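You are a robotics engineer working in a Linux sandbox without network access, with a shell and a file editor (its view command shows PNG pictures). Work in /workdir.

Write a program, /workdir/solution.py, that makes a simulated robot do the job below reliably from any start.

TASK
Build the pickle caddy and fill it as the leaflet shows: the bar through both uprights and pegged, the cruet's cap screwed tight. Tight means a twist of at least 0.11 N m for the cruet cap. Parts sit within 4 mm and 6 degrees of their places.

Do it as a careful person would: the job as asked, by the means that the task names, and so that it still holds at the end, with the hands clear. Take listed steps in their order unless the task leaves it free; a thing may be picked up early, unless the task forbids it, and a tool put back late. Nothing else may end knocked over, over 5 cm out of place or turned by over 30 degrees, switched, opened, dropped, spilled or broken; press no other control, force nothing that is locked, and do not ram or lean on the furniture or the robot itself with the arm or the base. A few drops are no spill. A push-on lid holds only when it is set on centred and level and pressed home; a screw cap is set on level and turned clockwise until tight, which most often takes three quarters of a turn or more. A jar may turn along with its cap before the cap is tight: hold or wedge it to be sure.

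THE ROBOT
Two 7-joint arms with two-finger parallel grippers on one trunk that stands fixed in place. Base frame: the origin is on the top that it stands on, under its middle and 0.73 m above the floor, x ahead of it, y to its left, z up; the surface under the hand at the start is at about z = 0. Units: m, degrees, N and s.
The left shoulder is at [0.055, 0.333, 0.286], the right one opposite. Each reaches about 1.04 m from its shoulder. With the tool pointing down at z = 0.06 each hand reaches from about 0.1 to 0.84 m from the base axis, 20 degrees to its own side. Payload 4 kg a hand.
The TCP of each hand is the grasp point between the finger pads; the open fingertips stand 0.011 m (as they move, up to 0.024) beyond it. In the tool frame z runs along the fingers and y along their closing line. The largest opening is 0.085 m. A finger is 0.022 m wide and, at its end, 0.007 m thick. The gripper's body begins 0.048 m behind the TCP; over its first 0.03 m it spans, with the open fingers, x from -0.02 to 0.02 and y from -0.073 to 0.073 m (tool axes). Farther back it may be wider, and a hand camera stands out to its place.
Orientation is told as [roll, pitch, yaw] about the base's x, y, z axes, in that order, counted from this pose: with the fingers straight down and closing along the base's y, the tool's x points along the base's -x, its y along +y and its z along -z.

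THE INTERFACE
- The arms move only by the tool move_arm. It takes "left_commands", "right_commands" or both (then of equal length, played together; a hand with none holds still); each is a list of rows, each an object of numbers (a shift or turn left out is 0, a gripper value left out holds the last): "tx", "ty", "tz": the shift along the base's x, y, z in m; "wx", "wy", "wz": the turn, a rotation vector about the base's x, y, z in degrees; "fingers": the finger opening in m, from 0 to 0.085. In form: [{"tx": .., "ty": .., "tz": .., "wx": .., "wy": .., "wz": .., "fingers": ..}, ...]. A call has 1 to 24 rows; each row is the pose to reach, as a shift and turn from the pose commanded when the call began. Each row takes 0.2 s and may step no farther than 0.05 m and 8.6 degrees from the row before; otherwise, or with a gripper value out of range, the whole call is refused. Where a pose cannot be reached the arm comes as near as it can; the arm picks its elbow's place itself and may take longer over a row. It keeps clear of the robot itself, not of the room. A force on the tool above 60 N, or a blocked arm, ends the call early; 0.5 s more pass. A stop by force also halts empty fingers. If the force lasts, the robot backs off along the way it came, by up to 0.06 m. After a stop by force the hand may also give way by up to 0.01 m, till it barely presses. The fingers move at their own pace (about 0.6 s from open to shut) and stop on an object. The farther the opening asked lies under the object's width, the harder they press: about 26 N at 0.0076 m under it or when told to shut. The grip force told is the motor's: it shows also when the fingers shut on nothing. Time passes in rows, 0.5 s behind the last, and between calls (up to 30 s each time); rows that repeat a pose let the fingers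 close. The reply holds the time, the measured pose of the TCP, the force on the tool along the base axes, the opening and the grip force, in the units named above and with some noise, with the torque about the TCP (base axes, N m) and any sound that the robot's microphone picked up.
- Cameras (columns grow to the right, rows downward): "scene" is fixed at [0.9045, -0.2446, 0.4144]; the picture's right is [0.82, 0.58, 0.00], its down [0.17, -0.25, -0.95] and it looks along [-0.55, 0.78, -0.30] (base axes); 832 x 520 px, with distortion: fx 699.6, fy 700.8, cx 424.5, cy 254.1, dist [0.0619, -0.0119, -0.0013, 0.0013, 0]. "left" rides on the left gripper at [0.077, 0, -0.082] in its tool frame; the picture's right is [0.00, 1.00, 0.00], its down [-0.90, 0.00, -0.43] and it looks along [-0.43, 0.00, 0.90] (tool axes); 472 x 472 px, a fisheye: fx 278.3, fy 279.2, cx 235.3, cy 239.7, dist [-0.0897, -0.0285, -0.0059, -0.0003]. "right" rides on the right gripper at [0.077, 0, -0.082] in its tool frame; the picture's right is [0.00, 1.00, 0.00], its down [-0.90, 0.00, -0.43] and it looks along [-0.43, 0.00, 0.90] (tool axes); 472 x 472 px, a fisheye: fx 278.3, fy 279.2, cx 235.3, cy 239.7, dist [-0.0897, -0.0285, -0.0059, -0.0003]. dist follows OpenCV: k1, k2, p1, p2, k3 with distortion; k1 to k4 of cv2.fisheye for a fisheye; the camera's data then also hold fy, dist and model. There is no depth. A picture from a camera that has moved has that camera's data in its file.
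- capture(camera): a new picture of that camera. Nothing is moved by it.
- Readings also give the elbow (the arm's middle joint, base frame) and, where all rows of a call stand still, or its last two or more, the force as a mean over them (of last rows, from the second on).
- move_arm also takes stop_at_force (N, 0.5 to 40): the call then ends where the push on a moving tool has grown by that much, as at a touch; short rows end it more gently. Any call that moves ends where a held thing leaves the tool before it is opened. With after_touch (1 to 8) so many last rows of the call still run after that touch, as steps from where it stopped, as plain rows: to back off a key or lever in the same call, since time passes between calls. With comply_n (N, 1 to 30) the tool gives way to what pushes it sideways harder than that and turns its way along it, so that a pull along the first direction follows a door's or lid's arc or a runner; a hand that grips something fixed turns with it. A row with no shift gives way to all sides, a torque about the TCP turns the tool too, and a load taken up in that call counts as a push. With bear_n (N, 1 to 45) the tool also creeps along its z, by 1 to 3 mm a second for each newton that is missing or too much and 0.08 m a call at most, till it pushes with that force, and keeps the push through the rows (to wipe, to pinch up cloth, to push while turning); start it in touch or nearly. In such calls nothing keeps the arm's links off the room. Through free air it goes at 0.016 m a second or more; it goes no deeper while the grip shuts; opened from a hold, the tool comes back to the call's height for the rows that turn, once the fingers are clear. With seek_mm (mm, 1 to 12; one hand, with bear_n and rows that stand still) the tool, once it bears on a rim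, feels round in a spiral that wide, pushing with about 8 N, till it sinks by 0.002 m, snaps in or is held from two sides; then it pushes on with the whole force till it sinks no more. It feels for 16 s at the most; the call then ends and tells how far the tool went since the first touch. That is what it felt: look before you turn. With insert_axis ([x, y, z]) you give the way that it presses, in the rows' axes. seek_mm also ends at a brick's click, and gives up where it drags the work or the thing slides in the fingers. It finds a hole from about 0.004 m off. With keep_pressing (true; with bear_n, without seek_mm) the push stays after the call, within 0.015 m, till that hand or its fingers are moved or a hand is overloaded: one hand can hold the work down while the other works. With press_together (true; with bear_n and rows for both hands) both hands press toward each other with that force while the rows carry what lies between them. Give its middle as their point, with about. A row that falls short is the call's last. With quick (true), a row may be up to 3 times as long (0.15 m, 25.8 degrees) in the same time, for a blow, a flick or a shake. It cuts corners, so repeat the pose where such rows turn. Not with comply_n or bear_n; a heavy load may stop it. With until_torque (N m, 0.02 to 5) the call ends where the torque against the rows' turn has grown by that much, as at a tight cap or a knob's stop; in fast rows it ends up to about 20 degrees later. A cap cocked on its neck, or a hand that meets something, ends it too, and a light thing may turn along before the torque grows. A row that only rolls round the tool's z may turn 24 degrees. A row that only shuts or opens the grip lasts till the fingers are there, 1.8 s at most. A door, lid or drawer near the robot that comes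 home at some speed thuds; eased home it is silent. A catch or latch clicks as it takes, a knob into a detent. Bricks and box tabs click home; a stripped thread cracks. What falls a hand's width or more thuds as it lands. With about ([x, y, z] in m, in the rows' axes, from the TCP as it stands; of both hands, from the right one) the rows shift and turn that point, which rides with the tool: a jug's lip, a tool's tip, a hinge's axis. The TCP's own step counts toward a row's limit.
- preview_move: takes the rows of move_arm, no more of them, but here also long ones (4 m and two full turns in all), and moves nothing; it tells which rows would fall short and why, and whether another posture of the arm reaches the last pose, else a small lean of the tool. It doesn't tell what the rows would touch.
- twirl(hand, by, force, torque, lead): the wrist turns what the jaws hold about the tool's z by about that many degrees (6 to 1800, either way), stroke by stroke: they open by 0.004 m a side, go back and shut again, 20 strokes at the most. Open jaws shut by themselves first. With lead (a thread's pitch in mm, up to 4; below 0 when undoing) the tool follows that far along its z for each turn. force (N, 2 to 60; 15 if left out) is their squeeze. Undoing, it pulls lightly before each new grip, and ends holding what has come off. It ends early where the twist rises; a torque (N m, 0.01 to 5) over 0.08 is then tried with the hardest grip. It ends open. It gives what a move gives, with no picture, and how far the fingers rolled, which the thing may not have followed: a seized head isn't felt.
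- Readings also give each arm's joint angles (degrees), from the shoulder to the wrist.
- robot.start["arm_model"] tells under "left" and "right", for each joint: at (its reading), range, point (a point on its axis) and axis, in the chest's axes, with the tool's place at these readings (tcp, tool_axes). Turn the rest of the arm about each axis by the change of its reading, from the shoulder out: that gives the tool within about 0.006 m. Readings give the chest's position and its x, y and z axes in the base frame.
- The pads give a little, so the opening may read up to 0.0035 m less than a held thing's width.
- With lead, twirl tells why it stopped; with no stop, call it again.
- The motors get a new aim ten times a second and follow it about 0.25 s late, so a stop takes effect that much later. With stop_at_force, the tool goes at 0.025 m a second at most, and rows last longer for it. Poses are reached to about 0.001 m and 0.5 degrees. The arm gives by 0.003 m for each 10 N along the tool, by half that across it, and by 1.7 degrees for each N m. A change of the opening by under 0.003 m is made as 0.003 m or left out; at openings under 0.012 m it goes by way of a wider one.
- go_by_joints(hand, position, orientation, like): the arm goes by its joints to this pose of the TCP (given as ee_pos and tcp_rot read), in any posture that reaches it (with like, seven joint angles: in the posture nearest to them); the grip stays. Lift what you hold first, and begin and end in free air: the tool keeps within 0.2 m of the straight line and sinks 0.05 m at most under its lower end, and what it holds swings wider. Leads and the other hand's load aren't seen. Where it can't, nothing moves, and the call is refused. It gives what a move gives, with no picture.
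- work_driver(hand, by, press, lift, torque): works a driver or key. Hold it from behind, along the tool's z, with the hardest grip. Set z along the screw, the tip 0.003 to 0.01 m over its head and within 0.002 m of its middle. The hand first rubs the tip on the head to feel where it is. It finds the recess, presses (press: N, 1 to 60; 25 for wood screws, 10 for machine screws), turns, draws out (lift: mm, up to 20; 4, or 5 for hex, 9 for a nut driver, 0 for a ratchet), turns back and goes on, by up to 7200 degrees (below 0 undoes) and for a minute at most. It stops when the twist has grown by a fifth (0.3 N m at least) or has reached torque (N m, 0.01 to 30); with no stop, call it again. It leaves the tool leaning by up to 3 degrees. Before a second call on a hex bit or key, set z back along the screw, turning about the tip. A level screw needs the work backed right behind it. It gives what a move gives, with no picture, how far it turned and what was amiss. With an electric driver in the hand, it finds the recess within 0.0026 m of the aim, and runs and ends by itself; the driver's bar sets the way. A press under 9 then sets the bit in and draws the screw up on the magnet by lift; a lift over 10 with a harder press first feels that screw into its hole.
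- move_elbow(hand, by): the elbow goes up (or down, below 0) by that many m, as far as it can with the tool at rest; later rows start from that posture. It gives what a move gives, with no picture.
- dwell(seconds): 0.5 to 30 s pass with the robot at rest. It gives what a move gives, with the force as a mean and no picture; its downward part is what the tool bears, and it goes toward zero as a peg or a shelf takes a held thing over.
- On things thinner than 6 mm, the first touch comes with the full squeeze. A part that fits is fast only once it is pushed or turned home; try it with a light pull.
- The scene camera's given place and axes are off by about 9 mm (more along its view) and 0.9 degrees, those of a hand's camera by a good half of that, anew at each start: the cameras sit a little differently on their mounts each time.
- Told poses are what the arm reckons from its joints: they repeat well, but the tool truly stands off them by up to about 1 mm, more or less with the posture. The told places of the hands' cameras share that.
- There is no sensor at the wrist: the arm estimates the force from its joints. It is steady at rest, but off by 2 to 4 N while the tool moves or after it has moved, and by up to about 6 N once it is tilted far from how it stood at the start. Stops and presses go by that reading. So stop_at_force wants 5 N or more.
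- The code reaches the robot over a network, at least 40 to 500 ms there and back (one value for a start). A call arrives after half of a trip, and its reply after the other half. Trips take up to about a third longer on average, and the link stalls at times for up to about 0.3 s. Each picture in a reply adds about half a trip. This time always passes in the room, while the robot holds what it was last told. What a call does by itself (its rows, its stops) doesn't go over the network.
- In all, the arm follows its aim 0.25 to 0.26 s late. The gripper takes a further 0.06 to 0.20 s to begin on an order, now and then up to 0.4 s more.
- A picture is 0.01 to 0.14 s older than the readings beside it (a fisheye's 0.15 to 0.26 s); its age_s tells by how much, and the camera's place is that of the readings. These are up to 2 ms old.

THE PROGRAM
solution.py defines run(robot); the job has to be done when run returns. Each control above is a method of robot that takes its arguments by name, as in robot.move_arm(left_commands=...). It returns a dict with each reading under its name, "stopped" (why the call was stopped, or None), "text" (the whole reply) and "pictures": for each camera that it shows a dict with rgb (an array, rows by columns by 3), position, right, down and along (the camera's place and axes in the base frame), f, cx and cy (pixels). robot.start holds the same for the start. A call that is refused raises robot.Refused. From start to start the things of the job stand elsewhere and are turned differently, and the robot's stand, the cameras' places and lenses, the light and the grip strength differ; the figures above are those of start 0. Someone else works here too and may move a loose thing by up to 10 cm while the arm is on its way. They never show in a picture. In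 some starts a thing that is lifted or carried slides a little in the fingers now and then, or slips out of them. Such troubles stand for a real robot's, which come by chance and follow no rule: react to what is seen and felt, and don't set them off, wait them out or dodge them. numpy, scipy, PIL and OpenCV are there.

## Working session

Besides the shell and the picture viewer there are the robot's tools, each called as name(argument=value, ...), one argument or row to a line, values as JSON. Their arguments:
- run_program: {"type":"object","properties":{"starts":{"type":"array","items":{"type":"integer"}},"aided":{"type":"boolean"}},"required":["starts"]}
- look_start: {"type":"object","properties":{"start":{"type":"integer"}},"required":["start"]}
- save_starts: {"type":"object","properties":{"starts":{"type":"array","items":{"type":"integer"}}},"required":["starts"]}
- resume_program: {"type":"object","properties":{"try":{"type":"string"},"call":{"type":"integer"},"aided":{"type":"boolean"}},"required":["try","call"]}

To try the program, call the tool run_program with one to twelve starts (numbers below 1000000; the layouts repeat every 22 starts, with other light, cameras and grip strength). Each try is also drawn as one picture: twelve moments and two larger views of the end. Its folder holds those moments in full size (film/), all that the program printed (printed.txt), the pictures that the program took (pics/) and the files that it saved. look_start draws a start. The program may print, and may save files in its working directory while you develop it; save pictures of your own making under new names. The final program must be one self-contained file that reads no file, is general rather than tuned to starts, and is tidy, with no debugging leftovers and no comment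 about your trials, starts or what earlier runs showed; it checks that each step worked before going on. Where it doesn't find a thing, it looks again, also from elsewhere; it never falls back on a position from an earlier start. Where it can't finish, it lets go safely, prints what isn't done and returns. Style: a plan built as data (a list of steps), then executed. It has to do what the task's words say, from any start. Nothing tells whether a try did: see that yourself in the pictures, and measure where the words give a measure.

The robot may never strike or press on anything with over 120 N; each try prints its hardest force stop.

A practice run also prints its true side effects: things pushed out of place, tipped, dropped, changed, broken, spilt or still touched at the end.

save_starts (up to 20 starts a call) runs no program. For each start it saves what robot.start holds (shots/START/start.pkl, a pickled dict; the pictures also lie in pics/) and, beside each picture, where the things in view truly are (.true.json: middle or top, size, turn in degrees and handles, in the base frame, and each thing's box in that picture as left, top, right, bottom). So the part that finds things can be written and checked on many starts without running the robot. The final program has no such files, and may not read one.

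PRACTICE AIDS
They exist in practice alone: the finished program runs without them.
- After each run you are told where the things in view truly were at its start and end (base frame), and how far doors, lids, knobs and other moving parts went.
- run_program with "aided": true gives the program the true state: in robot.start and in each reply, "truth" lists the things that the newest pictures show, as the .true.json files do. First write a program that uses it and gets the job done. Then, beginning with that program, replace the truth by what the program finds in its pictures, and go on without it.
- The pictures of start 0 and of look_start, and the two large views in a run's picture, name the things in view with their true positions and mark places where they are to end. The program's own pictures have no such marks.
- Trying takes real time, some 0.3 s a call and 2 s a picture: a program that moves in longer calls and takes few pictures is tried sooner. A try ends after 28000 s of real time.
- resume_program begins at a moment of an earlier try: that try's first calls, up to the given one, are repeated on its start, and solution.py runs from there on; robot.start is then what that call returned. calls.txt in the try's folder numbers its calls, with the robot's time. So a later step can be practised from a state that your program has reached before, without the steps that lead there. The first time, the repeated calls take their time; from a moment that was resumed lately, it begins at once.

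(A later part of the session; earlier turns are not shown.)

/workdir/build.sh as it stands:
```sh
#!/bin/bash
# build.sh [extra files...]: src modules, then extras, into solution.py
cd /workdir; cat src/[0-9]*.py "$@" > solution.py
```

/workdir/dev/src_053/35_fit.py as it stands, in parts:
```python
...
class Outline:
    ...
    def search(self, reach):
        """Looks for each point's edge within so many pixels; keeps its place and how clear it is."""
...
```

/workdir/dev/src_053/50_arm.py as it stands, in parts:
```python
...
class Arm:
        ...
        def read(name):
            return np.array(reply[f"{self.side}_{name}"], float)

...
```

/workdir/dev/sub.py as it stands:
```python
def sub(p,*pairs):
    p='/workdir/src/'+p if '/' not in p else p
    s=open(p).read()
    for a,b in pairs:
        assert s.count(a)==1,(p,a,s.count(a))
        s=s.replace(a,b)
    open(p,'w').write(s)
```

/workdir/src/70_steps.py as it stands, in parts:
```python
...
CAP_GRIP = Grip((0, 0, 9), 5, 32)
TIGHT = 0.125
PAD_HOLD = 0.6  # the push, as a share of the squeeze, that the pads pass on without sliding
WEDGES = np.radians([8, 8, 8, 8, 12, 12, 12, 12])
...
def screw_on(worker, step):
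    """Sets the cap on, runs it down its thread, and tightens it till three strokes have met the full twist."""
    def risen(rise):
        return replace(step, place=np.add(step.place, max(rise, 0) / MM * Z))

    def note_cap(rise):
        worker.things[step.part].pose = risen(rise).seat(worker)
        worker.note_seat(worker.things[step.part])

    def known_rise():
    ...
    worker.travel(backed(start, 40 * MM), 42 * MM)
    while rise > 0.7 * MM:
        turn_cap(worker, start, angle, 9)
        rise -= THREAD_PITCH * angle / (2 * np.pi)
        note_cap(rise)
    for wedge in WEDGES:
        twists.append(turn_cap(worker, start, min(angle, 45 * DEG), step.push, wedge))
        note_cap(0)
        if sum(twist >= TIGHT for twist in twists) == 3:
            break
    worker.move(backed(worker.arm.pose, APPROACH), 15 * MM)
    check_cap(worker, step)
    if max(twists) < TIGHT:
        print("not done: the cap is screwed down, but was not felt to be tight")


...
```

```bash
cd /workdir; for s in 230 309 307 203; do echo == $s; python3 - runs/053_start$s/log.txt <<'E'
import sys,re
L=open(sys.argv[1]).read().split('\n')
idx=[k for k,l in enumerate(L) if l.startswith('TURN_CAP')]
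for k in idx[6:]:
    j=max(i for i in range(k) if 'bear_n' in L[i])
    f=lambda l:re.search(r'F\((.*?)\) T\((.*?)\)',l).groups()
    print(re.search(r'bear_n=\S+',L[j])[0],'pre Tz',f(L[j-1])[1].split()[2],'| F',f(L[j])[0],'Tz',f(L[j])[1].split()[2],'| eased',f(L[j+1])[0].split()[2],f(L[j+1])[1].split()[2],'| open',f(L[k-1])[1].split()[2],L[k][9:].split('sc')[0].replace('angle ',''))
E
done
```

```text
== 230
bear_n=9 pre Tz -0.12 | F -2.8 -3.3 10.0 Tz -0.11 | eased 3.4 -0.12 | open -0.02 twist 0.010 90 [(32.0, 0.055, 0), (-70.0, 0.096, 0)] 
bear_n=9 pre Tz -0.23 | F -3.2 -2.2 8.8 Tz -0.18 | eased 3.3 -0.22 | open -0.20 twist 0.040 90 [(30.0, 0.055, 0), (-159.0, 0.095, 0)] 
bear_n=13.0 pre Tz -0.38 | F 1.6 -2.7 12.0 Tz 0.04 | eased 5.2 0.03 | open -0.24 twist 0.030 45 [(29.0, 0.055, 0), (114.0, 0.094, 0)] 
bear_n=13.0 pre Tz -0.05 | F 2.6 -2.1 11.5 Tz -0.07 | eased 5.2 -0.08 | open -0.25 twist 0.000 45 [(2.0, 0.055, 0), (71.0, 0.094, 0)] 
bear_n=13.0 pre Tz -0.29 | F 1.2 -2.8 11.8 Tz 0.02 | eased 5.0 0.05 | open -0.15 twist 0.020 45 [(-29.0, 0.055, 0), (41.0, 0.094, 0)] 
bear_n=13.0 pre Tz -0.15 | F 3.1 -1.8 10.6 Tz 0.02 | eased 4.8 -0.06 | open -0.11 twist 0.110 45 [(-58.0, 0.055, 0), (12.0, 0.094, 0)] 
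bear_n=13.32 pre Tz -0.17 | F -0.5 -3.4 13.3 Tz -0.02 | eased 4.1 -0.07 | open -0.17 twist 0.060 45 [(-88.0, 0.055, 0), (-18.0, 0.094, 0)] 
bear_n=13.0 pre Tz -0.19 | F 0.3 -0.3 11.1 Tz -0.04 | eased 5.1 -0.11 | open -0.09 twist 0.090 45 [(-120.0, 0.055, 0), (-50.0, 0.094, 0)] 
bear_n=13.08 pre Tz -0.14 | F 2.1 -2.5 12.6 Tz -0.05 | eased 5.9 -0.14 | open -0.29 twist 0.090 45 [(-148.0, 0.055, 0), (-79.0, 0.094, 0)] 
bear_n=13.14 pre Tz -0.28 | F 1.1 -2.7 12.7 Tz -0.06 | eased 3.6 -0.09 | open -0.12 twist 0.020 45 [(-178.0, 0.055, 0), (-109.0, 0.094, 0)] 
== 309
bear_n=9 pre Tz -0.09 | F 0.1 -1.2 6.8 Tz 0.06 | eased 4.8 0.03 | open 0.01 twist 0.030 90 [(176.0, 0.055, 0), (-83.0, 0.096, 0)] 
bear_n=9 pre Tz -0.13 | F -2.3 -0.5 7.1 Tz 0.05 | eased 2.7 0.00 | open 0.00 twist 0.050 90 [(175.0, 0.055, 0), (-172.0, 0.095, 0)] 
bear_n=13.0 pre Tz -0.21 | F 1.8 -0.8 10.4 Tz -0.09 | eased 6.3 -0.15 | open -0.08 twist 0.070 45 [(169.0, 0.055, 0), (98.0, 0.094, 0)] 
bear_n=13.0 pre Tz -0.09 | F 1.8 -1.3 11.8 Tz 0.05 | eased 4.2 -0.03 | open 0.11 twist 0.110 45 [(148.0, 0.055, 0), (62.0, 0.094, 0)] 
bear_n=13.0 pre Tz -0.01 | F 2.3 0.0 11.8 Tz 0.07 | eased 6.6 -0.02 | open -0.06 twist 0.080 45 [(118.0, 0.055, 0), (32.0, 0.094, 0)] 
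bear_n=13.0 pre Tz 0.01 | F 2.8 -1.3 10.0 Tz 0.10 | eased 4.0 0.04 | open 0.05 twist 0.060 45 [(89.0, 0.055, 0), (3.0, 0.094, 0)] 
bear_n=13.0 pre Tz -0.10 | F 2.5 -1.8 12.9 Tz 0.06 | eased 4.4 0.00 | open -0.15 twist 0.050 45 [(59.0, 0.055, 0), (-27.0, 0.094, 0)] 
bear_n=13.0 pre Tz 0.01 | F 0.8 0.3 11.4 Tz 0.00 | eased 4.8 -0.08 | open 0.02 twist 0.080 45 [(27.0, 0.055, 0), (-59.0, 0.094, 0)] 
bear_n=13.0 pre Tz -0.20 | F 1.0 -0.2 11.7 Tz 0.16 | eased 4.0 0.06 | open -0.07 twist 0.120 45 [(-2.0, 0.055, 0), (-88.0, 0.094, 0)] 
bear_n=13.0 pre Tz -0.17 | F 2.6 -2.4 13.6 Tz 0.10 | eased 5.1 -0.01 | open -0.05 twist 0.120 45 [(-30.0, 0.055, 0), (-116.0, 0.094, 0)] 
== 307
bear_n=9 pre Tz -0.01 | F -2.1 -2.2 8.9 Tz -0.14 | eased 3.5 -0.14 | open -0.10 twist 0.000 90 [(170.0, 0.055, 0), (-175.0, 0.096, 0)] 
bear_n=9 pre Tz -0.06 | F -0.3 -1.2 8.8 Tz -0.04 | eased 4.1 -0.10 | open -0.13 twist 0.110 90 [(170.0, 0.055, 0), (95.0, 0.095, 0)] 
bear_n=16.8 pre Tz 0.07 | F 2.8 -3.9 17.5 Tz 0.02 | eased 5.0 -0.12 | open 0.00 twist 0.160 45 [(167.0, 0.055, 0), (4.0, 0.094, 0)] 
bear_n=17.28 pre Tz -0.18 | F 4.7 -5.1 16.2 Tz 0.12 | eased 4.2 0.01 | open -0.07 twist 0.080 45 [(143.0, 0.055, 0), (-36.0, 0.094, 0)] 
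bear_n=16.74 pre Tz 0.06 | F 3.4 -5.0 16.2 Tz 0.19 | eased 4.0 0.21 | open 0.03 twist 0.040 45 [(101.0, 0.055, 0), (-78.0, 0.094, 0)] 
bear_n=16.98 pre Tz -0.10 | F 3.6 -2.9 13.4 Tz 0.03 | eased 5.0 -0.09 | open 0.05 twist 0.100 45 [(71.0, 0.055, 0), (-108.0, 0.094, 0)] 
bear_n=16.98 pre Tz -0.11 | F -0.6 -4.5 17.0 Tz 0.10 | eased 6.8 0.06 | open -0.03 twist 0.090 45 [(40.0, 0.055, 0), (-139.0, 0.094, 0)] 
bear_n=16.86 pre Tz -0.16 | F -1.0 -3.4 19.4 Tz 0.19 | eased 4.4 -0.02 | open -0.03 twist 0.220 45 [(11.0, 0.055, 0), (-168.0, 0.094, 0)] 
bear_n=17.4 pre Tz 0.03 | F -0.6 -3.4 16.8 Tz 0.10 | eased 3.8 0.02 | open -0.03 twist 0.080 45 [(-18.0, 0.055, 0), (162.0, 0.094, 0)] 
bear_n=16.86 pre Tz -0.03 | F -1.3 -2.5 16.0 Tz 0.05 | eased 4.0 -0.04 | open 0.03 twist 0.080 45 [(-50.0, 0.055, 0), (131.0, 0.094, 0)] 
== 203
bear_n=9 pre Tz -0.18 | F -2.7 -2.9 9.5 Tz 0.01 | eased 3.6 -0.01 | open -0.04 twist 0.010 90 [(-79.0, 0.055, 0), (39.0, 0.096, 0)] 
bear_n=9 pre Tz -0.04 | F -3.1 -2.2 11.3 Tz -0.04 | eased 3.9 -0.11 | open -0.07 twist 0.100 90 [(-79.0, 0.055, 0), (-51.0, 0.095, 0)] 
bear_n=23.52 pre Tz 0.05 | F 4.5 -3.4 24.0 Tz 0.06 | eased 8.3 -0.01 | open -0.01 twist 0.180 45 [(-84.0, 0.055, 0), (-141.0, 0.094, 0)] 
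bear_n=22.8 pre Tz 0.03 | F 3.8 -3.4 22.6 Tz 0.33 | eased 11.3 0.12 | open 0.02 twist 0.400 45 [(-106.0, 0.055, 0), (-173.0, 0.094, 0)] 
bear_n=23.16 pre Tz -0.19 | F 0.5 -1.3 23.6 Tz 0.05 | eased 9.5 -0.12 | open -0.08 twist 0.200 45 [(-135.0, 0.055, 0), (158.0, 0.094, 0)] 
```

```bash
cd /workdir/dev; python3 - <<'E'
from sub import sub
sub('70_steps.py',
("TIGHT = 0.125\n","TIGHT, AMPLE = 0.11, 0.14  # N m; the reading of the twist is noisy, so the strokes aim for more than is asked\n"),
("tightens it till three strokes have met the full twist.","tightens it till three strokes have met ample twist."),
("if sum(twist >= TIGHT for twist in twists) == 3:","if sum(twist >= AMPLE for twist in twists) == 3:"))
E
cd ..; ./build.sh dev/trace.py; python3 -c "import ast;ast.parse(open('solution.py').read())"; awk 'length>120' src/*.py
```

```text
(no output)
```

run_program(
  starts=[234,278,140,135,139,291,132,143,153,230,137,307],
  aided=true,
)

```text
start 234: the program ran to its end; ended at 999 s after 666 calls; force stops 0; side effects: none; picture: runs/054_start234/film.png
truly, at the start (base frame, m): caddy base middle [0.417, 0.687, 0.024], turned 7.0 degrees; white pickle crock middle [0.363, 0.462, 0.038], turned 167.0 degrees; blue pickle crock middle [0.3, 1.023, 0.034], turned -39.0 degrees; soy cruet middle [0.319, 0.215, 0.023], turned -2.0 degrees; chilli shaker middle [0.321, 0.93, 0.052], turned 4.0 degrees; caddy upright middle [0.448, 0.447, 0.085], turned 90.0 degrees; locking peg middle [0.478, 0.357, 0.038], turned 90.0 degrees; caddy upright middle [0.447, 0.847, 0.085], turned 90.0 degrees; locking peg middle [0.477, 0.937, 0.038], turned 90.0 degrees; carrying bar middle [0.268, 0.647, 0.02], turned 90.0 degrees; white crock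 lid middle [0.267, 0.36, 0.025], turned -107.0 degrees; blue crock lid middle [0.193, 0.917, 0.013], turned -22.0 degrees; cruet cap middle [0.182, 0.408, 0.014], turned -82.0 degrees; pickle caddy leaflet middle [0.095, 0.65, 0.133], turned 90.0 degrees; teal t-shirt middle [0.328, -0.09, 0.022], its own corners (two of the hem, then the upper outer ends) [[0.379, -0.067, 0.003], [0.324, -0.096, 0.002], [0.296, -0.028, 0.001], [0.372, -0.205, 0.002]], the middle of its top edge [0.283, -0.125, 0.002], 22% lying open; black board middle [0.378, 0.647, 0.015], turned 90.0 degrees
truly, at the end (base frame, m): caddy base middle [0.42, 0.689, 0.024], turned 7.0 degrees; white pickle crock middle [0.389, 0.649, 0.044], turned 136.0 degrees; blue pickle crock middle [0.46, 0.659, 0.044], turned -58.0 degrees; soy cruet middle [0.378, 0.72, 0.055], turned -111.0 degrees; chilli shaker middle [0.451, 0.729, 0.058], turned -39.0 degrees; caddy upright middle [0.331, 0.678, 0.091], turned 7.0 degrees; locking peg middle [0.322, 0.677, 0.154], turned -173.0 degrees; caddy upright middle [0.507, 0.699, 0.091], turned 7.0 degrees; locking peg middle [0.519, 0.7, 0.154], turned 7.0 degrees; carrying bar middle [0.42, 0.689, 0.142], turned -173.0 degrees; white crock lid middle [0.388, 0.649, 0.077], turned -113.0 degrees; blue crock lid middle [0.46, 0.658, 0.077], turned -38.0 degrees; cruet cap middle [0.378, 0.72, 0.094], turned -163.0 degrees; black board middle [0.378, 0.647, 0.015], turned 90.0 degrees; teal t-shirt middle [0.328, -0.09, 0.022], its own corners (two of the hem, then the upper outer ends) [[0.379, -0.067, 0.003], [0.324, -0.096, 0.002], [0.296, -0.028, 0.001], [0.372, -0.205, 0.002]], the middle of its top edge [0.283, -0.125, 0.002], 22% lying open; folded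 yellow t-shirt middle [0.385, -0.395, 0.031], turned 91.0 degrees
white lid: the white lid slipped out of the fingers
the caddy is built and filled

start 278: the program ran to its end; ended at 1186 s after 712 calls; force stops 0; side effects: none; picture: runs/054_start278/film.png
truly, at the start (base frame, m): caddy base middle [0.417, 0.687, 0.024], turned 7.0 degrees; white pickle crock middle [0.363, 0.462, 0.038], turned 167.0 degrees; blue pickle crock middle [0.3, 1.023, 0.034], turned -39.0 degrees; soy cruet middle [0.319, 0.215, 0.023], turned -2.0 degrees; chilli shaker middle [0.321, 0.93, 0.052], turned 4.0 degrees; caddy upright middle [0.448, 0.447, 0.085], turned 90.0 degrees; locking peg middle [0.478, 0.357, 0.038], turned 90.0 degrees; caddy upright middle [0.447, 0.847, 0.085], turned 90.0 degrees; locking peg middle [0.477, 0.937, 0.038], turned 90.0 degrees; carrying bar middle [0.268, 0.647, 0.02], turned 90.0 degrees; white crock lid middle [0.267, 0.36, 0.025], turned -107.0 degrees; blue crock lid middle [0.193, 0.917, 0.013], turned -22.0 degrees; cruet cap middle [0.182, 0.408, 0.014], turned -82.0 degrees; pickle caddy leaflet middle [0.095, 0.65, 0.133], turned 90.0 degrees; teal t-shirt middle [0.328, -0.09, 0.022], its own corners (two of the hem, then the upper outer ends) [[0.379, -0.067, 0.003], [0.324, -0.096, 0.002], [0.296, -0.028, 0.001], [0.372, -0.205, 0.002]], the middle of its top edge [0.283, -0.125, 0.002], 22% lying open; black board middle [0.378, 0.647, 0.015], turned 90.0 degrees
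truly, at the end (base frame, m): caddy base middle [0.417, 0.689, 0.024], turned 7.0 degrees; white pickle crock middle [0.386, 0.65, 0.044], turned 148.0 degrees; blue pickle crock middle [0.458, 0.659, 0.044], turned -82.0 degrees; soy cruet middle [0.377, 0.72, 0.055], turned 93.0 degrees; chilli shaker middle [0.449, 0.729, 0.058], turned -43.0 degrees; caddy upright middle [0.33, 0.679, 0.091], turned 7.0 degrees; locking peg middle [0.32, 0.677, 0.154], turned -173.0 degrees; caddy upright middle [0.505, 0.7, 0.091], turned 7.0 degrees; locking peg middle [0.515, 0.702, 0.154], turned -173.0 degrees; carrying bar middle [0.418, 0.689, 0.142], turned -173.0 degrees; white crock lid middle [0.386, 0.65, 0.077], turned -73.0 degrees; blue crock lid middle [0.458, 0.659, 0.077], turned -45.0 degrees; cruet cap middle [0.377, 0.72, 0.094], turned 50.0 degrees; black board middle [0.378, 0.647, 0.015], turned 90.0 degrees; teal t-shirt middle [0.328, -0.09, 0.022], its own corners (two of the hem, then the upper outer ends) [[0.379, -0.067, 0.003], [0.324, -0.096, 0.002], [0.296, -0.028, 0.001], [0.372, -0.205, 0.002]], the middle of its top edge [0.283, -0.125, 0.002], 22% lying open; folded yellow t-shirt middle [0.385, -0.395, 0.031], turned 91.0 degrees
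the caddy is built and filled

start 140: the program ran to its end; ended at 815 s after 586 calls; force stops 0; side effects: none; picture: runs/054_start140/film.png
truly, at the start (base frame, m): caddy base middle [0.445, 0.618, 0.024], turned -10.0 degrees; white pickle crock middle [0.323, 0.482, 0.038], turned 90.0 degrees; blue pickle crock middle [0.321, 0.826, 0.038], turned -56.0 degrees; soy cruet middle [0.354, 0.395, 0.049], turned 3.0 degrees; chilli shaker middle [0.478, 0.753, 0.052], turned -178.0 degrees; caddy upright middle [0.438, 0.467, 0.085], turned 90.0 degrees; locking peg middle [0.468, 0.377, 0.038], turned 90.0 degrees; caddy upright middle [0.436, 0.867, 0.085], turned 90.0 degrees; locking peg middle [0.466, 0.957, 0.038], turned 90.0 degrees; carrying bar middle [0.257, 0.667, 0.02], turned 90.0 degrees; white crock lid middle [0.439, 0.291, 0.02], turned 26.0 degrees; blue crock lid middle [0.262, 0.967, 0.025], turned -76.0 degrees; cruet cap middle [0.236, 0.445, 0.026], turned 40.0 degrees; pickle caddy leaflet middle [0.094, 0.634, 0.133], turned 92.0 degrees; teal t-shirt middle [0.328, -0.09, 0.022], its own corners (two of the hem, then the upper outer ends) [[0.379, -0.067, 0.003], [0.324, -0.096, 0.002], [0.296, -0.028, 0.001], [0.372, -0.205, 0.002]], the middle of its top edge [0.283, -0.125, 0.002], 22% lying open; black board middle [0.367, 0.667, 0.015], turned 90.0 degrees
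truly, at the end (base frame, m): caddy base middle [0.446, 0.62, 0.024], turned -10.0 degrees; white pickle crock middle [0.405, 0.592, 0.044], turned 87.0 degrees; blue pickle crock middle [0.475, 0.579, 0.044], turned -121.0 degrees; soy cruet middle [0.417, 0.662, 0.055], turned -77.0 degrees; chilli shaker middle [0.489, 0.648, 0.058], turned 138.0 degrees; caddy upright middle [0.533, 0.604, 0.091], turned -10.0 degrees; locking peg middle [0.542, 0.603, 0.154], turned 169.0 degrees; caddy upright middle [0.359, 0.636, 0.091], turned -10.0 degrees; locking peg middle [0.349, 0.638, 0.154], turned -9.0 degrees; carrying bar middle [0.446, 0.621, 0.142], turned 170.0 degrees; white crock lid middle [0.405, 0.591, 0.077], turned 66.0 degrees; blue crock lid middle [0.476, 0.58, 0.077], turned -115.0 degrees; cruet cap middle [0.417, 0.662, 0.094], turned -60.0 degrees; black board middle [0.367, 0.667, 0.015], turned 90.0 degrees; teal t-shirt middle [0.328, -0.09, 0.022], its own corners (two of the hem, then the upper outer ends) [[0.379, -0.067, 0.003], [0.324, -0.096, 0.002], [0.296, -0.028, 0.001], [0.372, -0.205, 0.002]], the middle of its top edge [0.283, -0.125, 0.002], 22% lying open; folded yellow t-shirt middle [0.385, -0.395, 0.031], turned 91.0 degrees
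the caddy is built and filled

start 135: the program ran to its end; ended at 1017 s after 658 calls; force stops 0; side effects: none; picture: runs/054_start135/film.png
truly, at the start (base frame, m): caddy base middle [0.358, 0.597, 0.024], turned 3.0 degrees; white pickle crock middle [0.483, 0.415, 0.035], turned -168.0 degrees; blue pickle crock middle [0.275, 0.785, 0.038], turned 90.0 degrees; soy cruet middle [0.368, 0.216, 0.037], turned 124.0 degrees; chilli shaker middle [0.299, 0.719, 0.052], turned 33.0 degrees; caddy upright middle [0.39, 0.4, 0.085], turned 90.0 degrees; locking peg middle [0.42, 0.31, 0.038], turned 90.0 degrees; caddy upright middle [0.39, 0.8, 0.085], turned 90.0 degrees; locking peg middle [0.42, 0.89, 0.038], turned 90.0 degrees; carrying bar middle [0.21, 0.6, 0.02], turned 90.0 degrees; white crock lid middle [0.233, 0.274, 0.025], turned 94.0 degrees; blue crock lid middle [0.195, 0.84, 0.025], turned 79.0 degrees; cruet cap middle [0.152, 0.353, 0.014], turned 93.0 degrees; pickle caddy leaflet middle [0.045, 0.675, 0.133], turned 90.0 degrees; black board middle [0.32, 0.6, 0.015], turned 90.0 degrees; teal t-shirt middle [0.278, -0.14, 0.022], its own corners (two of the hem, then the upper outer ends) [[0.329, -0.117, 0.003], [0.274, -0.146, 0.002], [0.246, -0.078, 0.001], [0.322, -0.255, 0.002]], the middle of its top edge [0.233, -0.175, 0.002], 22% lying open
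truly, at the end (base frame, m): caddy base middle [0.359, 0.599, 0.024], turned 3.0 degrees; white pickle crock middle [0.326, 0.562, 0.044], turned -144.0 degrees; blue pickle crock middle [0.398, 0.567, 0.044], turned 49.0 degrees; soy cruet middle [0.321, 0.633, 0.055], turned 51.0 degrees; chilli shaker middle [0.394, 0.637, 0.058], turned 13.0 degrees; caddy upright middle [0.271, 0.594, 0.091], turned 3.0 degrees; locking peg middle [0.26, 0.594, 0.154], turned -176.0 degrees; caddy upright middle [0.447, 0.604, 0.091], turned 3.0 degrees; locking peg middle [0.457, 0.605, 0.154], turned -177.0 degrees; carrying bar middle [0.359, 0.6, 0.142], turned -177.0 degrees; white crock lid middle [0.326, 0.562, 0.077], turned 168.0 degrees; blue crock lid middle [0.397, 0.567, 0.077], turned 52.0 degrees; cruet cap middle [0.321, 0.633, 0.094], turned -9.0 degrees; black board middle [0.32, 0.6, 0.015], turned 90.0 degrees; teal t-shirt middle [0.278, -0.14, 0.022], its own corners (two of the hem, then the upper outer ends) [[0.329, -0.117, 0.003], [0.274, -0.146, 0.002], [0.246, -0.078, 0.001], [0.322, -0.255, 0.002]], the middle of its top edge [0.233, -0.175, 0.002], 22% lying open; folded yellow t-shirt middle [0.335, -0.445, 0.031], turned 91.0 degrees
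white lid: the white lid slipped out of the fingers
cap: the fingers did not close on the cap as they should
the caddy is built and filled

start 139: the program ran to its end; ended at 1071 s after 647 calls; force stops 0; side effects: none; picture: runs/054_start139/film.png
truly, at the start (base frame, m): caddy base middle [0.363, 0.609, 0.024], turned -95.0 degrees; white pickle crock middle [0.253, 0.405, 0.038], turned -65.0 degrees; blue pickle crock middle [0.492, 0.935, 0.033], turned -23.0 degrees; soy cruet middle [0.294, 0.21, 0.037], turned -93.0 degrees; chilli shaker middle [0.302, 0.898, 0.052], turned 142.0 degrees; caddy upright middle [0.39, 0.4, 0.085], turned 90.0 degrees; locking peg middle [0.42, 0.31, 0.038], turned 90.0 degrees; caddy upright middle [0.39, 0.8, 0.085], turned 90.0 degrees; locking peg middle [0.42, 0.89, 0.038], turned 90.0 degrees; carrying bar middle [0.218, 0.691, 0.02], turned -89.0 degrees; white crock lid middle [0.305, 0.284, 0.025], turned -93.0 degrees; blue crock lid middle [0.198, 0.863, 0.025], turned -175.0 degrees; cruet cap middle [0.151, 0.297, 0.014], turned -119.0 degrees; pickle caddy leaflet middle [0.046, 0.649, 0.133], turned 89.0 degrees; black board middle [0.32, 0.6, 0.015], turned 90.0 degrees; teal t-shirt middle [0.278, -0.14, 0.022], its own corners (two of the hem, then the upper outer ends) [[0.329, -0.117, 0.003], [0.274, -0.146, 0.002], [0.246, -0.078, 0.001], [0.322, -0.255, 0.002]], the middle of its top edge [0.233, -0.175, 0.002], 22% lying open
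truly, at the end (base frame, m): caddy base middle [0.365, 0.61, 0.024], turned -95.0 degrees; white pickle crock middle [0.334, 0.65, 0.044], turned 75.0 degrees; blue pickle crock middle [0.327, 0.578, 0.044], turned -4.0 degrees; soy cruet middle [0.405, 0.642, 0.055], turned 107.0 degrees; chilli shaker middle [0.398, 0.572, 0.058], turned 110.0 degrees; caddy upright middle [0.357, 0.522, 0.091], turned 84.0 degrees; locking peg middle [0.356, 0.513, 0.154], turned 84.0 degrees; caddy upright middle [0.374, 0.698, 0.091], turned 85.0 degrees; locking peg middle [0.375, 0.709, 0.154], turned 85.0 degrees; carrying bar middle [0.365, 0.611, 0.142], turned -96.0 degrees; white crock lid middle [0.333, 0.65, 0.077], turned -38.0 degrees; blue crock lid middle [0.327, 0.578, 0.077], turned 163.0 degrees; cruet cap middle [0.405, 0.642, 0.094], turned 92.0 degrees; black board middle [0.32, 0.6, 0.015], turned 90.0 degrees; teal t-shirt middle [0.278, -0.14, 0.022], its own corners (two of the hem, then the upper outer ends) [[0.329, -0.117, 0.003], [0.274, -0.146, 0.002], [0.246, -0.078, 0.001], [0.322, -0.255, 0.002]], the middle of its top edge [0.233, -0.175, 0.002], 22% lying open; folded yellow t-shirt middle [0.335, -0.445, 0.031], turned 91.0 degrees
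blue lid: the blue lid slipped out of the fingers
the caddy is built and filled

start 291: the program ran to its end; ended at 1090 s after 656 calls; force stops 0; side effects: none; picture: runs/054_start291/film.png
truly, at the start (base frame, m): caddy base middle [0.43, 0.686, 0.024], turned 87.0 degrees; white pickle crock middle [0.541, 0.471, 0.033], turned -96.0 degrees; blue pickle crock middle [0.379, 1.023, 0.034], turned 104.0 degrees; soy cruet middle [0.346, 0.266, 0.037], turned -144.0 degrees; chilli shaker middle [0.351, 0.913, 0.052], turned -130.0 degrees; caddy upright middle [0.44, 0.45, 0.085], turned 90.0 degrees; locking peg middle [0.47, 0.36, 0.038], turned 90.0 degrees; caddy upright middle [0.44, 0.85, 0.085], turned 90.0 degrees; locking peg middle [0.47, 0.94, 0.038], turned 90.0 degrees; carrying bar middle [0.246, 0.674, 0.02], turned 104.0 degrees; white crock lid middle [0.26, 0.313, 0.025], turned -88.0 degrees; blue crock lid middle [0.266, 0.892, 0.025], turned -61.0 degrees; cruet cap middle [0.236, 0.428, 0.026], turned -158.0 degrees; pickle caddy leaflet middle [0.091, 0.626, 0.133], turned 91.0 degrees; teal t-shirt middle [0.328, -0.09, 0.022], its own corners (two of the hem, then the upper outer ends) [[0.379, -0.067, 0.003], [0.324, -0.096, 0.002], [0.296, -0.028, 0.001], [0.372, -0.205, 0.002]], the middle of its top edge [0.283, -0.125, 0.002], 22% lying open; black board middle [0.37, 0.65, 0.015], turned 90.0 degrees
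truly, at the end (base frame, m): caddy base middle [0.43, 0.688, 0.024], turned 86.0 degrees; white pickle crock middle [0.464, 0.65, 0.044], turned -81.0 degrees; blue pickle crock middle [0.468, 0.722, 0.044], turned 131.0 degrees; soy cruet middle [0.391, 0.653, 0.055], turned 49.0 degrees; chilli shaker middle [0.397, 0.727, 0.058], turned -131.0 degrees; caddy upright middle [0.425, 0.599, 0.091], turned 86.0 degrees; locking peg middle [0.424, 0.59, 0.154], turned 86.0 degrees; caddy upright middle [0.436, 0.777, 0.091], turned 86.0 degrees; locking peg middle [0.436, 0.786, 0.154], turned 87.0 degrees; carrying bar middle [0.43, 0.688, 0.142], turned 86.0 degrees; white crock lid middle [0.463, 0.65, 0.077], turned -5.0 degrees; blue crock lid middle [0.468, 0.723, 0.077], turned -43.0 degrees; cruet cap middle [0.391, 0.653, 0.094], turned 67.0 degrees; black board middle [0.37, 0.65, 0.015], turned 90.0 degrees; teal t-shirt middle [0.328, -0.09, 0.022], its own corners (two of the hem, then the upper outer ends) [[0.379, -0.067, 0.003], [0.324, -0.096, 0.002], [0.296, -0.028, 0.001], [0.372, -0.205, 0.002]], the middle of its top edge [0.283, -0.125, 0.002], 22% lying open; folded yellow t-shirt middle [0.385, -0.395, 0.031], turned 91.0 degrees
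cap: the cap is no longer where it was
the caddy is built and filled

start 132: the program ran to its end; ended at 1041 s after 605 calls; force stops 0; side effects: none; picture: runs/054_start132/film.png
truly, at the start (base frame, m): caddy base middle [0.35, 0.693, 0.024], turned 86.0 degrees; white pickle crock middle [0.337, 0.479, 0.038], turned -10.0 degrees; blue pickle crock middle [0.362, 0.98, 0.038], turned 179.0 degrees; soy cruet middle [0.479, 0.212, 0.023], turned -10.0 degrees; chilli shaker middle [0.514, 0.738, 0.052], turned 63.0 degrees; caddy upright middle [0.44, 0.45, 0.085], turned 90.0 degrees; locking peg middle [0.47, 0.36, 0.038], turned 90.0 degrees; caddy upright middle [0.44, 0.85, 0.085], turned 90.0 degrees; locking peg middle [0.47, 0.94, 0.038], turned 90.0 degrees; carrying bar middle [0.228, 0.587, 0.02], turned 95.0 degrees; white crock lid middle [0.285, 0.317, 0.025], turned 106.0 degrees; blue crock lid middle [0.274, 0.875, 0.025], turned 107.0 degrees; cruet cap middle [0.249, 0.386, 0.026], turned 42.0 degrees; pickle caddy leaflet middle [0.089, 0.653, 0.133], turned 91.0 degrees; black board middle [0.37, 0.65, 0.015], turned 90.0 degrees; teal t-shirt middle [0.328, -0.09, 0.022], its own corners (two of the hem, then the upper outer ends) [[0.379, -0.067, 0.003], [0.324, -0.096, 0.002], [0.296, -0.028, 0.001], [0.372, -0.205, 0.002]], the middle of its top edge [0.283, -0.125, 0.002], 22% lying open
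truly, at the end (base frame, m): caddy base middle [0.35, 0.694, 0.024], turned 86.0 degrees; white pickle crock middle [0.383, 0.657, 0.044], turned 10.0 degrees; blue pickle crock middle [0.388, 0.728, 0.044], turned 158.0 degrees; soy cruet middle [0.311, 0.661, 0.055], turned 39.0 degrees; chilli shaker middle [0.317, 0.733, 0.058], turned 69.0 degrees; caddy upright middle [0.344, 0.606, 0.091], turned 86.0 degrees; locking peg middle [0.343, 0.597, 0.154], turned 86.0 degrees; caddy upright middle [0.356, 0.783, 0.091], turned 86.0 degrees; locking peg middle [0.357, 0.794, 0.154], turned 86.0 degrees; carrying bar middle [0.35, 0.695, 0.142], turned 86.0 degrees; white crock lid middle [0.384, 0.657, 0.077], turned 144.0 degrees; blue crock lid middle [0.388, 0.728, 0.077], turned 84.0 degrees; cruet cap middle [0.311, 0.661, 0.094], turned -23.0 degrees; black board middle [0.37, 0.65, 0.015], turned 90.0 degrees; teal t-shirt middle [0.328, -0.09, 0.022], its own corners (two of the hem, then the upper outer ends) [[0.379, -0.067, 0.003], [0.324, -0.096, 0.002], [0.296, -0.028, 0.001], [0.372, -0.205, 0.002]], the middle of its top edge [0.283, -0.125, 0.002], 22% lying open; folded yellow t-shirt middle [0.385, -0.395, 0.031], turned 91.0 degrees
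the caddy is built and filled

start 143: the program ran to its end; ended at 1111 s after 654 calls; force stops 0; side effects: none; picture: runs/054_start143/film.png
truly, at the start (base frame, m): caddy base middle [0.341, 0.6, 0.024], turned 91.0 degrees; white pickle crock middle [0.491, 0.632, 0.033], turned 32.0 degrees; blue pickle crock middle [0.298, 0.772, 0.038], turned -29.0 degrees; soy cruet middle [0.455, 0.216, 0.037], turned -67.0 degrees; chilli shaker middle [0.358, 0.904, 0.052], turned -159.0 degrees; caddy upright middle [0.395, 0.401, 0.085], turned 91.0 degrees; locking peg middle [0.427, 0.312, 0.038], turned 91.0 degrees; caddy upright middle [0.386, 0.801, 0.085], turned 91.0 degrees; locking peg middle [0.414, 0.892, 0.038], turned 91.0 degrees; carrying bar middle [0.211, 0.598, 0.02], turned 91.0 degrees; white crock lid middle [0.303, 0.233, 0.023], turned -4.0 degrees; blue crock lid middle [0.215, 0.787, 0.025], turned 173.0 degrees; cruet cap middle [0.164, 0.355, 0.021], turned 170.0 degrees; pickle caddy leaflet middle [0.045, 0.6, 0.133], turned 90.0 degrees; folded yellow t-shirt middle [0.335, -0.445, 0.031], turned 91.0 degrees; folded yellow t-shirt middle [0.325, -0.449, 0.01], turned 89.0 degrees
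truly, at the end (base frame, m): caddy base middle [0.34, 0.602, 0.024], turned 91.0 degrees; white pickle crock middle [0.375, 0.567, 0.044], turned 14.0 degrees; blue pickle crock middle [0.374, 0.639, 0.044], turned -11.0 degrees; soy cruet middle [0.304, 0.566, 0.055], turned 52.0 degrees; chilli shaker middle [0.304, 0.638, 0.058], turned -167.0 degrees; caddy upright middle [0.341, 0.513, 0.091], turned 91.0 degrees; locking peg middle [0.342, 0.504, 0.154], turned 91.0 degrees; caddy upright middle [0.339, 0.69, 0.091], turned 91.0 degrees; locking peg middle [0.339, 0.701, 0.154], turned 91.0 degrees; carrying bar middle [0.34, 0.603, 0.142], turned 91.0 degrees; white crock lid middle [0.375, 0.567, 0.077], turned 85.0 degrees; blue crock lid middle [0.374, 0.639, 0.077], turned 171.0 degrees; cruet cap middle [0.304, 0.566, 0.094], turned -130.0 degrees; black board middle [0.32, 0.6, 0.015], turned 91.0 degrees; teal t-shirt middle [0.278, -0.14, 0.022], its own corners (two of the hem, then the upper outer ends) [[0.329, -0.117, 0.003], [0.274, -0.146, 0.002], [0.246, -0.078, 0.001], [0.322, -0.255, 0.002]], the middle of its top edge [0.233, -0.175, 0.002], 22% lying open; folded yellow t-shirt middle [0.335, -0.445, 0.031], turned 91.0 degrees
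cap: the hand was held up on its way to the cap
the caddy is built and filled

start 153: the program ran to its end; ended at 831 s after 572 calls; force stops 0; side effects: none; picture: runs/054_start153/film.png
truly, at the start (base frame, m): caddy base middle [0.39, 0.55, 0.024], turned 90.0 degrees; white pickle crock middle [0.347, 0.347, 0.038], turned 28.0 degrees; blue pickle crock middle [0.541, 0.803, 0.033], turned 151.0 degrees; soy cruet middle [0.474, 0.167, 0.037], turned -154.0 degrees; chilli shaker middle [0.512, 0.894, 0.052], turned -69.0 degrees; caddy upright middle [0.44, 0.35, 0.085], turned 90.0 degrees; locking peg middle [0.47, 0.26, 0.038], turned 90.0 degrees; caddy upright middle [0.44, 0.75, 0.085], turned 90.0 degrees; locking peg middle [0.47, 0.84, 0.038], turned 90.0 degrees; carrying bar middle [0.26, 0.55, 0.02], turned 90.0 degrees; white crock lid middle [0.378, 0.244, 0.025], turned -59.0 degrees; blue crock lid middle [0.288, 0.779, 0.025], turned 32.0 degrees; cruet cap middle [0.225, 0.281, 0.026], turned -48.0 degrees; black board middle [0.37, 0.55, 0.015], turned 90.0 degrees; pickle caddy leaflet middle [0.091, 0.643, 0.133], turned 88.0 degrees; teal t-shirt middle [0.328, -0.19, 0.022], its own corners (two of the hem, then the upper outer ends) [[0.379, -0.167, 0.003], [0.324, -0.196, 0.002], [0.296, -0.128, 0.001], [0.372, -0.305, 0.002]], the middle of its top edge [0.283, -0.225, 0.002], 22% lying open
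truly, at the end (base frame, m): caddy base middle [0.39, 0.551, 0.024], turned 90.0 degrees; white pickle crock middle [0.426, 0.515, 0.044], turned 54.0 degrees; blue pickle crock middle [0.426, 0.587, 0.044], turned 166.0 degrees; soy cruet middle [0.353, 0.514, 0.055], turned 110.0 degrees; chilli shaker middle [0.354, 0.588, 0.058], turned -79.0 degrees; caddy upright middle [0.39, 0.462, 0.091], turned 90.0 degrees; locking peg middle [0.39, 0.454, 0.154], turned 90.0 degrees; caddy upright middle [0.391, 0.639, 0.091], turned 90.0 degrees; locking peg middle [0.391, 0.651, 0.154], turned 90.0 degrees; carrying bar middle [0.39, 0.552, 0.142], turned 90.0 degrees; white crock lid middle [0.425, 0.514, 0.077], turned -3.0 degrees; blue crock lid middle [0.425, 0.587, 0.077], turned 60.0 degrees; cruet cap middle [0.353, 0.514, 0.094], turned -144.0 degrees; black board middle [0.37, 0.55, 0.015], turned 90.0 degrees; teal t-shirt middle [0.328, -0.19, 0.022], its own corners (two of the hem, then the upper outer ends) [[0.379, -0.167, 0.003], [0.324, -0.196, 0.002], [0.296, -0.128, 0.001], [0.372, -0.305, 0.002]], the middle of its top edge [0.283, -0.225, 0.002], 22% lying open; pickle caddy leaflet middle [0.091, 0.643, 0.133], turned 88.0 degrees
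the caddy is built and filled

start 230: the program ran to its end; ended at 1257 s after 655 calls; force stops 0; side effects: none; picture: runs/054_start230/film.png
truly, at the start (base frame, m): caddy base middle [0.391, 0.643, 0.024], turned 91.0 degrees; white pickle crock middle [0.538, 0.443, 0.035], turned 120.0 degrees; blue pickle crock middle [0.535, 0.678, 0.034], turned 76.0 degrees; soy cruet middle [0.453, 0.298, 0.049], turned 4.0 degrees; chilli shaker middle [0.396, 1.072, 0.017], turned -1.0 degrees; caddy upright middle [0.446, 0.445, 0.085], turned 91.0 degrees; locking peg middle [0.478, 0.355, 0.038], turned 91.0 degrees; caddy upright middle [0.436, 0.844, 0.085], turned 91.0 degrees; locking peg middle [0.464, 0.935, 0.038], turned 91.0 degrees; carrying bar middle [0.261, 0.64, 0.02], turned 91.0 degrees; white crock lid middle [0.293, 0.356, 0.025], turned 91.0 degrees; blue crock lid middle [0.178, 0.914, 0.013], turned -39.0 degrees; cruet cap middle [0.253, 0.46, 0.026], turned 91.0 degrees; teal t-shirt middle [0.328, -0.09, 0.022], its own corners (two of the hem, then the upper outer ends) [[0.379, -0.067, 0.003], [0.324, -0.096, 0.002], [0.296, -0.028, 0.001], [0.372, -0.205, 0.002]], the middle of its top edge [0.283, -0.125, 0.002], 22% lying open; black board middle [0.371, 0.643, 0.015], turned 91.0 degrees; pickle caddy leaflet middle [0.095, 0.65, 0.133], turned 90.0 degrees
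truly, at the end (base frame, m): caddy base middle [0.391, 0.645, 0.024], turned 91.0 degrees; white pickle crock middle [0.428, 0.61, 0.044], turned 145.0 degrees; blue pickle crock middle [0.426, 0.682, 0.044], turned 121.0 degrees; soy cruet middle [0.355, 0.608, 0.055], turned -87.0 degrees; chilli shaker middle [0.355, 0.681, 0.058], turned 51.0 degrees; caddy upright middle [0.393, 0.556, 0.091], turned 91.0 degrees; locking peg middle [0.394, 0.547, 0.154], turned 91.0 degrees; caddy upright middle [0.389, 0.733, 0.091], turned 91.0 degrees; locking peg middle [0.389, 0.744, 0.154], turned 91.0 degrees; carrying bar middle [0.391, 0.645, 0.142], turned 91.0 degrees; white crock lid middle [0.428, 0.609, 0.077], turned 131.0 degrees; blue crock lid middle [0.426, 0.683, 0.077], turned -41.0 degrees; cruet cap middle [0.355, 0.608, 0.094], turned -17.0 degrees; black board middle [0.371, 0.643, 0.015], turned 91.0 degrees; teal t-shirt middle [0.328, -0.09, 0.022], its own corners (two of the hem, then the upper outer ends) [[0.379, -0.067, 0.003], [0.324, -0.096, 0.002], [0.296, -0.028, 0.001], [0.372, -0.205, 0.002]], the middle of its top edge [0.283, -0.125, 0.002], 22% lying open; folded yellow t-shirt middle [0.385, -0.395, 0.031], turned 91.0 degrees
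the caddy is built and filled

start 137: the program ran to its end; ended at 1294 s after 683 calls; force stops 0; side effects: none; picture: runs/054_start137/film.png
truly, at the start (base frame, m): caddy base middle [0.43, 0.686, 0.024], turned 87.0 degrees; white pickle crock middle [0.541, 0.471, 0.033], turned -96.0 degrees; blue pickle crock middle [0.379, 1.023, 0.034], turned 104.0 degrees; soy cruet middle [0.346, 0.266, 0.037], turned -144.0 degrees; chilli shaker middle [0.351, 0.913, 0.052], turned -130.0 degrees; caddy upright middle [0.44, 0.45, 0.085], turned 90.0 degrees; locking peg middle [0.47, 0.36, 0.038], turned 90.0 degrees; caddy upright middle [0.44, 0.85, 0.085], turned 90.0 degrees; locking peg middle [0.47, 0.94, 0.038], turned 90.0 degrees; carrying bar middle [0.246, 0.674, 0.02], turned 104.0 degrees; white crock lid middle [0.26, 0.313, 0.025], turned -88.0 degrees; blue crock lid middle [0.266, 0.892, 0.025], turned -61.0 degrees; cruet cap middle [0.236, 0.428, 0.026], turned -158.0 degrees; pickle caddy leaflet middle [0.091, 0.626, 0.133], turned 91.0 degrees; teal t-shirt middle [0.328, -0.09, 0.022], its own corners (two of the hem, then the upper outer ends) [[0.379, -0.067, 0.003], [0.324, -0.096, 0.002], [0.296, -0.028, 0.001], [0.372, -0.205, 0.002]], the middle of its top edge [0.283, -0.125, 0.002], 22% lying open; black board middle [0.37, 0.65, 0.015], turned 90.0 degrees
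truly, at the end (base frame, m): caddy base middle [0.429, 0.687, 0.024], turned 86.0 degrees; white pickle crock middle [0.462, 0.649, 0.044], turned -57.0 degrees; blue pickle crock middle [0.467, 0.721, 0.044], turned 133.0 degrees; soy cruet middle [0.39, 0.653, 0.055], turned 106.0 degrees; chilli shaker middle [0.395, 0.726, 0.058], turned -144.0 degrees; caddy upright middle [0.423, 0.599, 0.091], turned 86.0 degrees; locking peg middle [0.423, 0.59, 0.154], turned 87.0 degrees; caddy upright middle [0.435, 0.775, 0.091], turned 86.0 degrees; locking peg middle [0.435, 0.787, 0.154], turned 87.0 degrees; carrying bar middle [0.429, 0.688, 0.142], turned 86.0 degrees; white crock lid middle [0.462, 0.649, 0.077], turned -33.0 degrees; blue crock lid middle [0.467, 0.722, 0.077], turned -38.0 degrees; cruet cap middle [0.39, 0.653, 0.094], turned -24.0 degrees; black board middle [0.37, 0.65, 0.015], turned 90.0 degrees; teal t-shirt middle [0.328, -0.09, 0.022], its own corners (two of the hem, then the upper outer ends) [[0.379, -0.067, 0.003], [0.324, -0.096, 0.002], [0.296, -0.028, 0.001], [0.372, -0.205, 0.002]], the middle of its top edge [0.283, -0.125, 0.002], 22% lying open; folded yellow t-shirt middle [0.385, -0.395, 0.031], turned 91.0 degrees
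the caddy is built and filled

start 307: the program ran to its end; ended at 949 s after 570 calls; force stops 0; side effects: none; picture: runs/054_start307/film.png
truly, at the start (base frame, m): caddy base middle [0.39, 0.55, 0.024], turned 90.0 degrees; white pickle crock middle [0.347, 0.347, 0.038], turned 28.0 degrees; blue pickle crock middle [0.541, 0.803, 0.033], turned 151.0 degrees; soy cruet middle [0.474, 0.167, 0.037], turned -154.0 degrees; chilli shaker middle [0.512, 0.894, 0.052], turned -69.0 degrees; caddy upright middle [0.44, 0.35, 0.085], turned 90.0 degrees; locking peg middle [0.47, 0.26, 0.038], turned 90.0 degrees; caddy upright middle [0.44, 0.75, 0.085], turned 90.0 degrees; locking peg middle [0.47, 0.84, 0.038], turned 90.0 degrees; carrying bar middle [0.26, 0.55, 0.02], turned 90.0 degrees; white crock lid middle [0.378, 0.244, 0.025], turned -59.0 degrees; blue crock lid middle [0.288, 0.779, 0.025], turned 32.0 degrees; cruet cap middle [0.225, 0.281, 0.026], turned -48.0 degrees; pickle caddy leaflet middle [0.091, 0.643, 0.133], turned 88.0 degrees; hand mill leaflet middle [-0.127, 0.77, 0.133], turned 90.0 degrees; teal t-shirt middle [0.328, -0.19, 0.022], its own corners (two of the hem, then the upper outer ends) [[0.379, -0.167, 0.003], [0.324, -0.196, 0.002], [0.296, -0.128, 0.001], [0.372, -0.305, 0.002]], the middle of its top edge [0.283, -0.225, 0.002], 22% lying open
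truly, at the end (base frame, m): caddy base middle [0.39, 0.551, 0.024], turned 90.0 degrees; white pickle crock middle [0.425, 0.515, 0.044], turned 57.0 degrees; blue pickle crock middle [0.426, 0.587, 0.044], turned -165.0 degrees; soy cruet middle [0.353, 0.515, 0.055], turned 84.0 degrees; chilli shaker middle [0.355, 0.588, 0.058], turned -79.0 degrees; caddy upright middle [0.39, 0.462, 0.091], turned 90.0 degrees; locking peg middle [0.39, 0.453, 0.154], turned 90.0 degrees; caddy upright middle [0.391, 0.639, 0.091], turned 90.0 degrees; locking peg middle [0.39, 0.65, 0.154], turned 90.0 degrees; carrying bar middle [0.39, 0.551, 0.142], turned 90.0 degrees; white crock lid middle [0.425, 0.515, 0.077], turned -27.0 degrees; blue crock lid middle [0.426, 0.587, 0.077], turned 25.0 degrees; cruet cap middle [0.353, 0.515, 0.094], turned -144.0 degrees; black board middle [0.37, 0.55, 0.015], turned 90.0 degrees; teal t-shirt middle [0.328, -0.19, 0.022], its own corners (two of the hem, then the upper outer ends) [[0.379, -0.167, 0.003], [0.324, -0.196, 0.002], [0.296, -0.128, 0.001], [0.372, -0.305, 0.002]], the middle of its top edge [0.283, -0.225, 0.002], 22% lying open; pickle caddy leaflet middle [0.091, 0.643, 0.133], turned 88.0 degrees
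the caddy is built and filled
```

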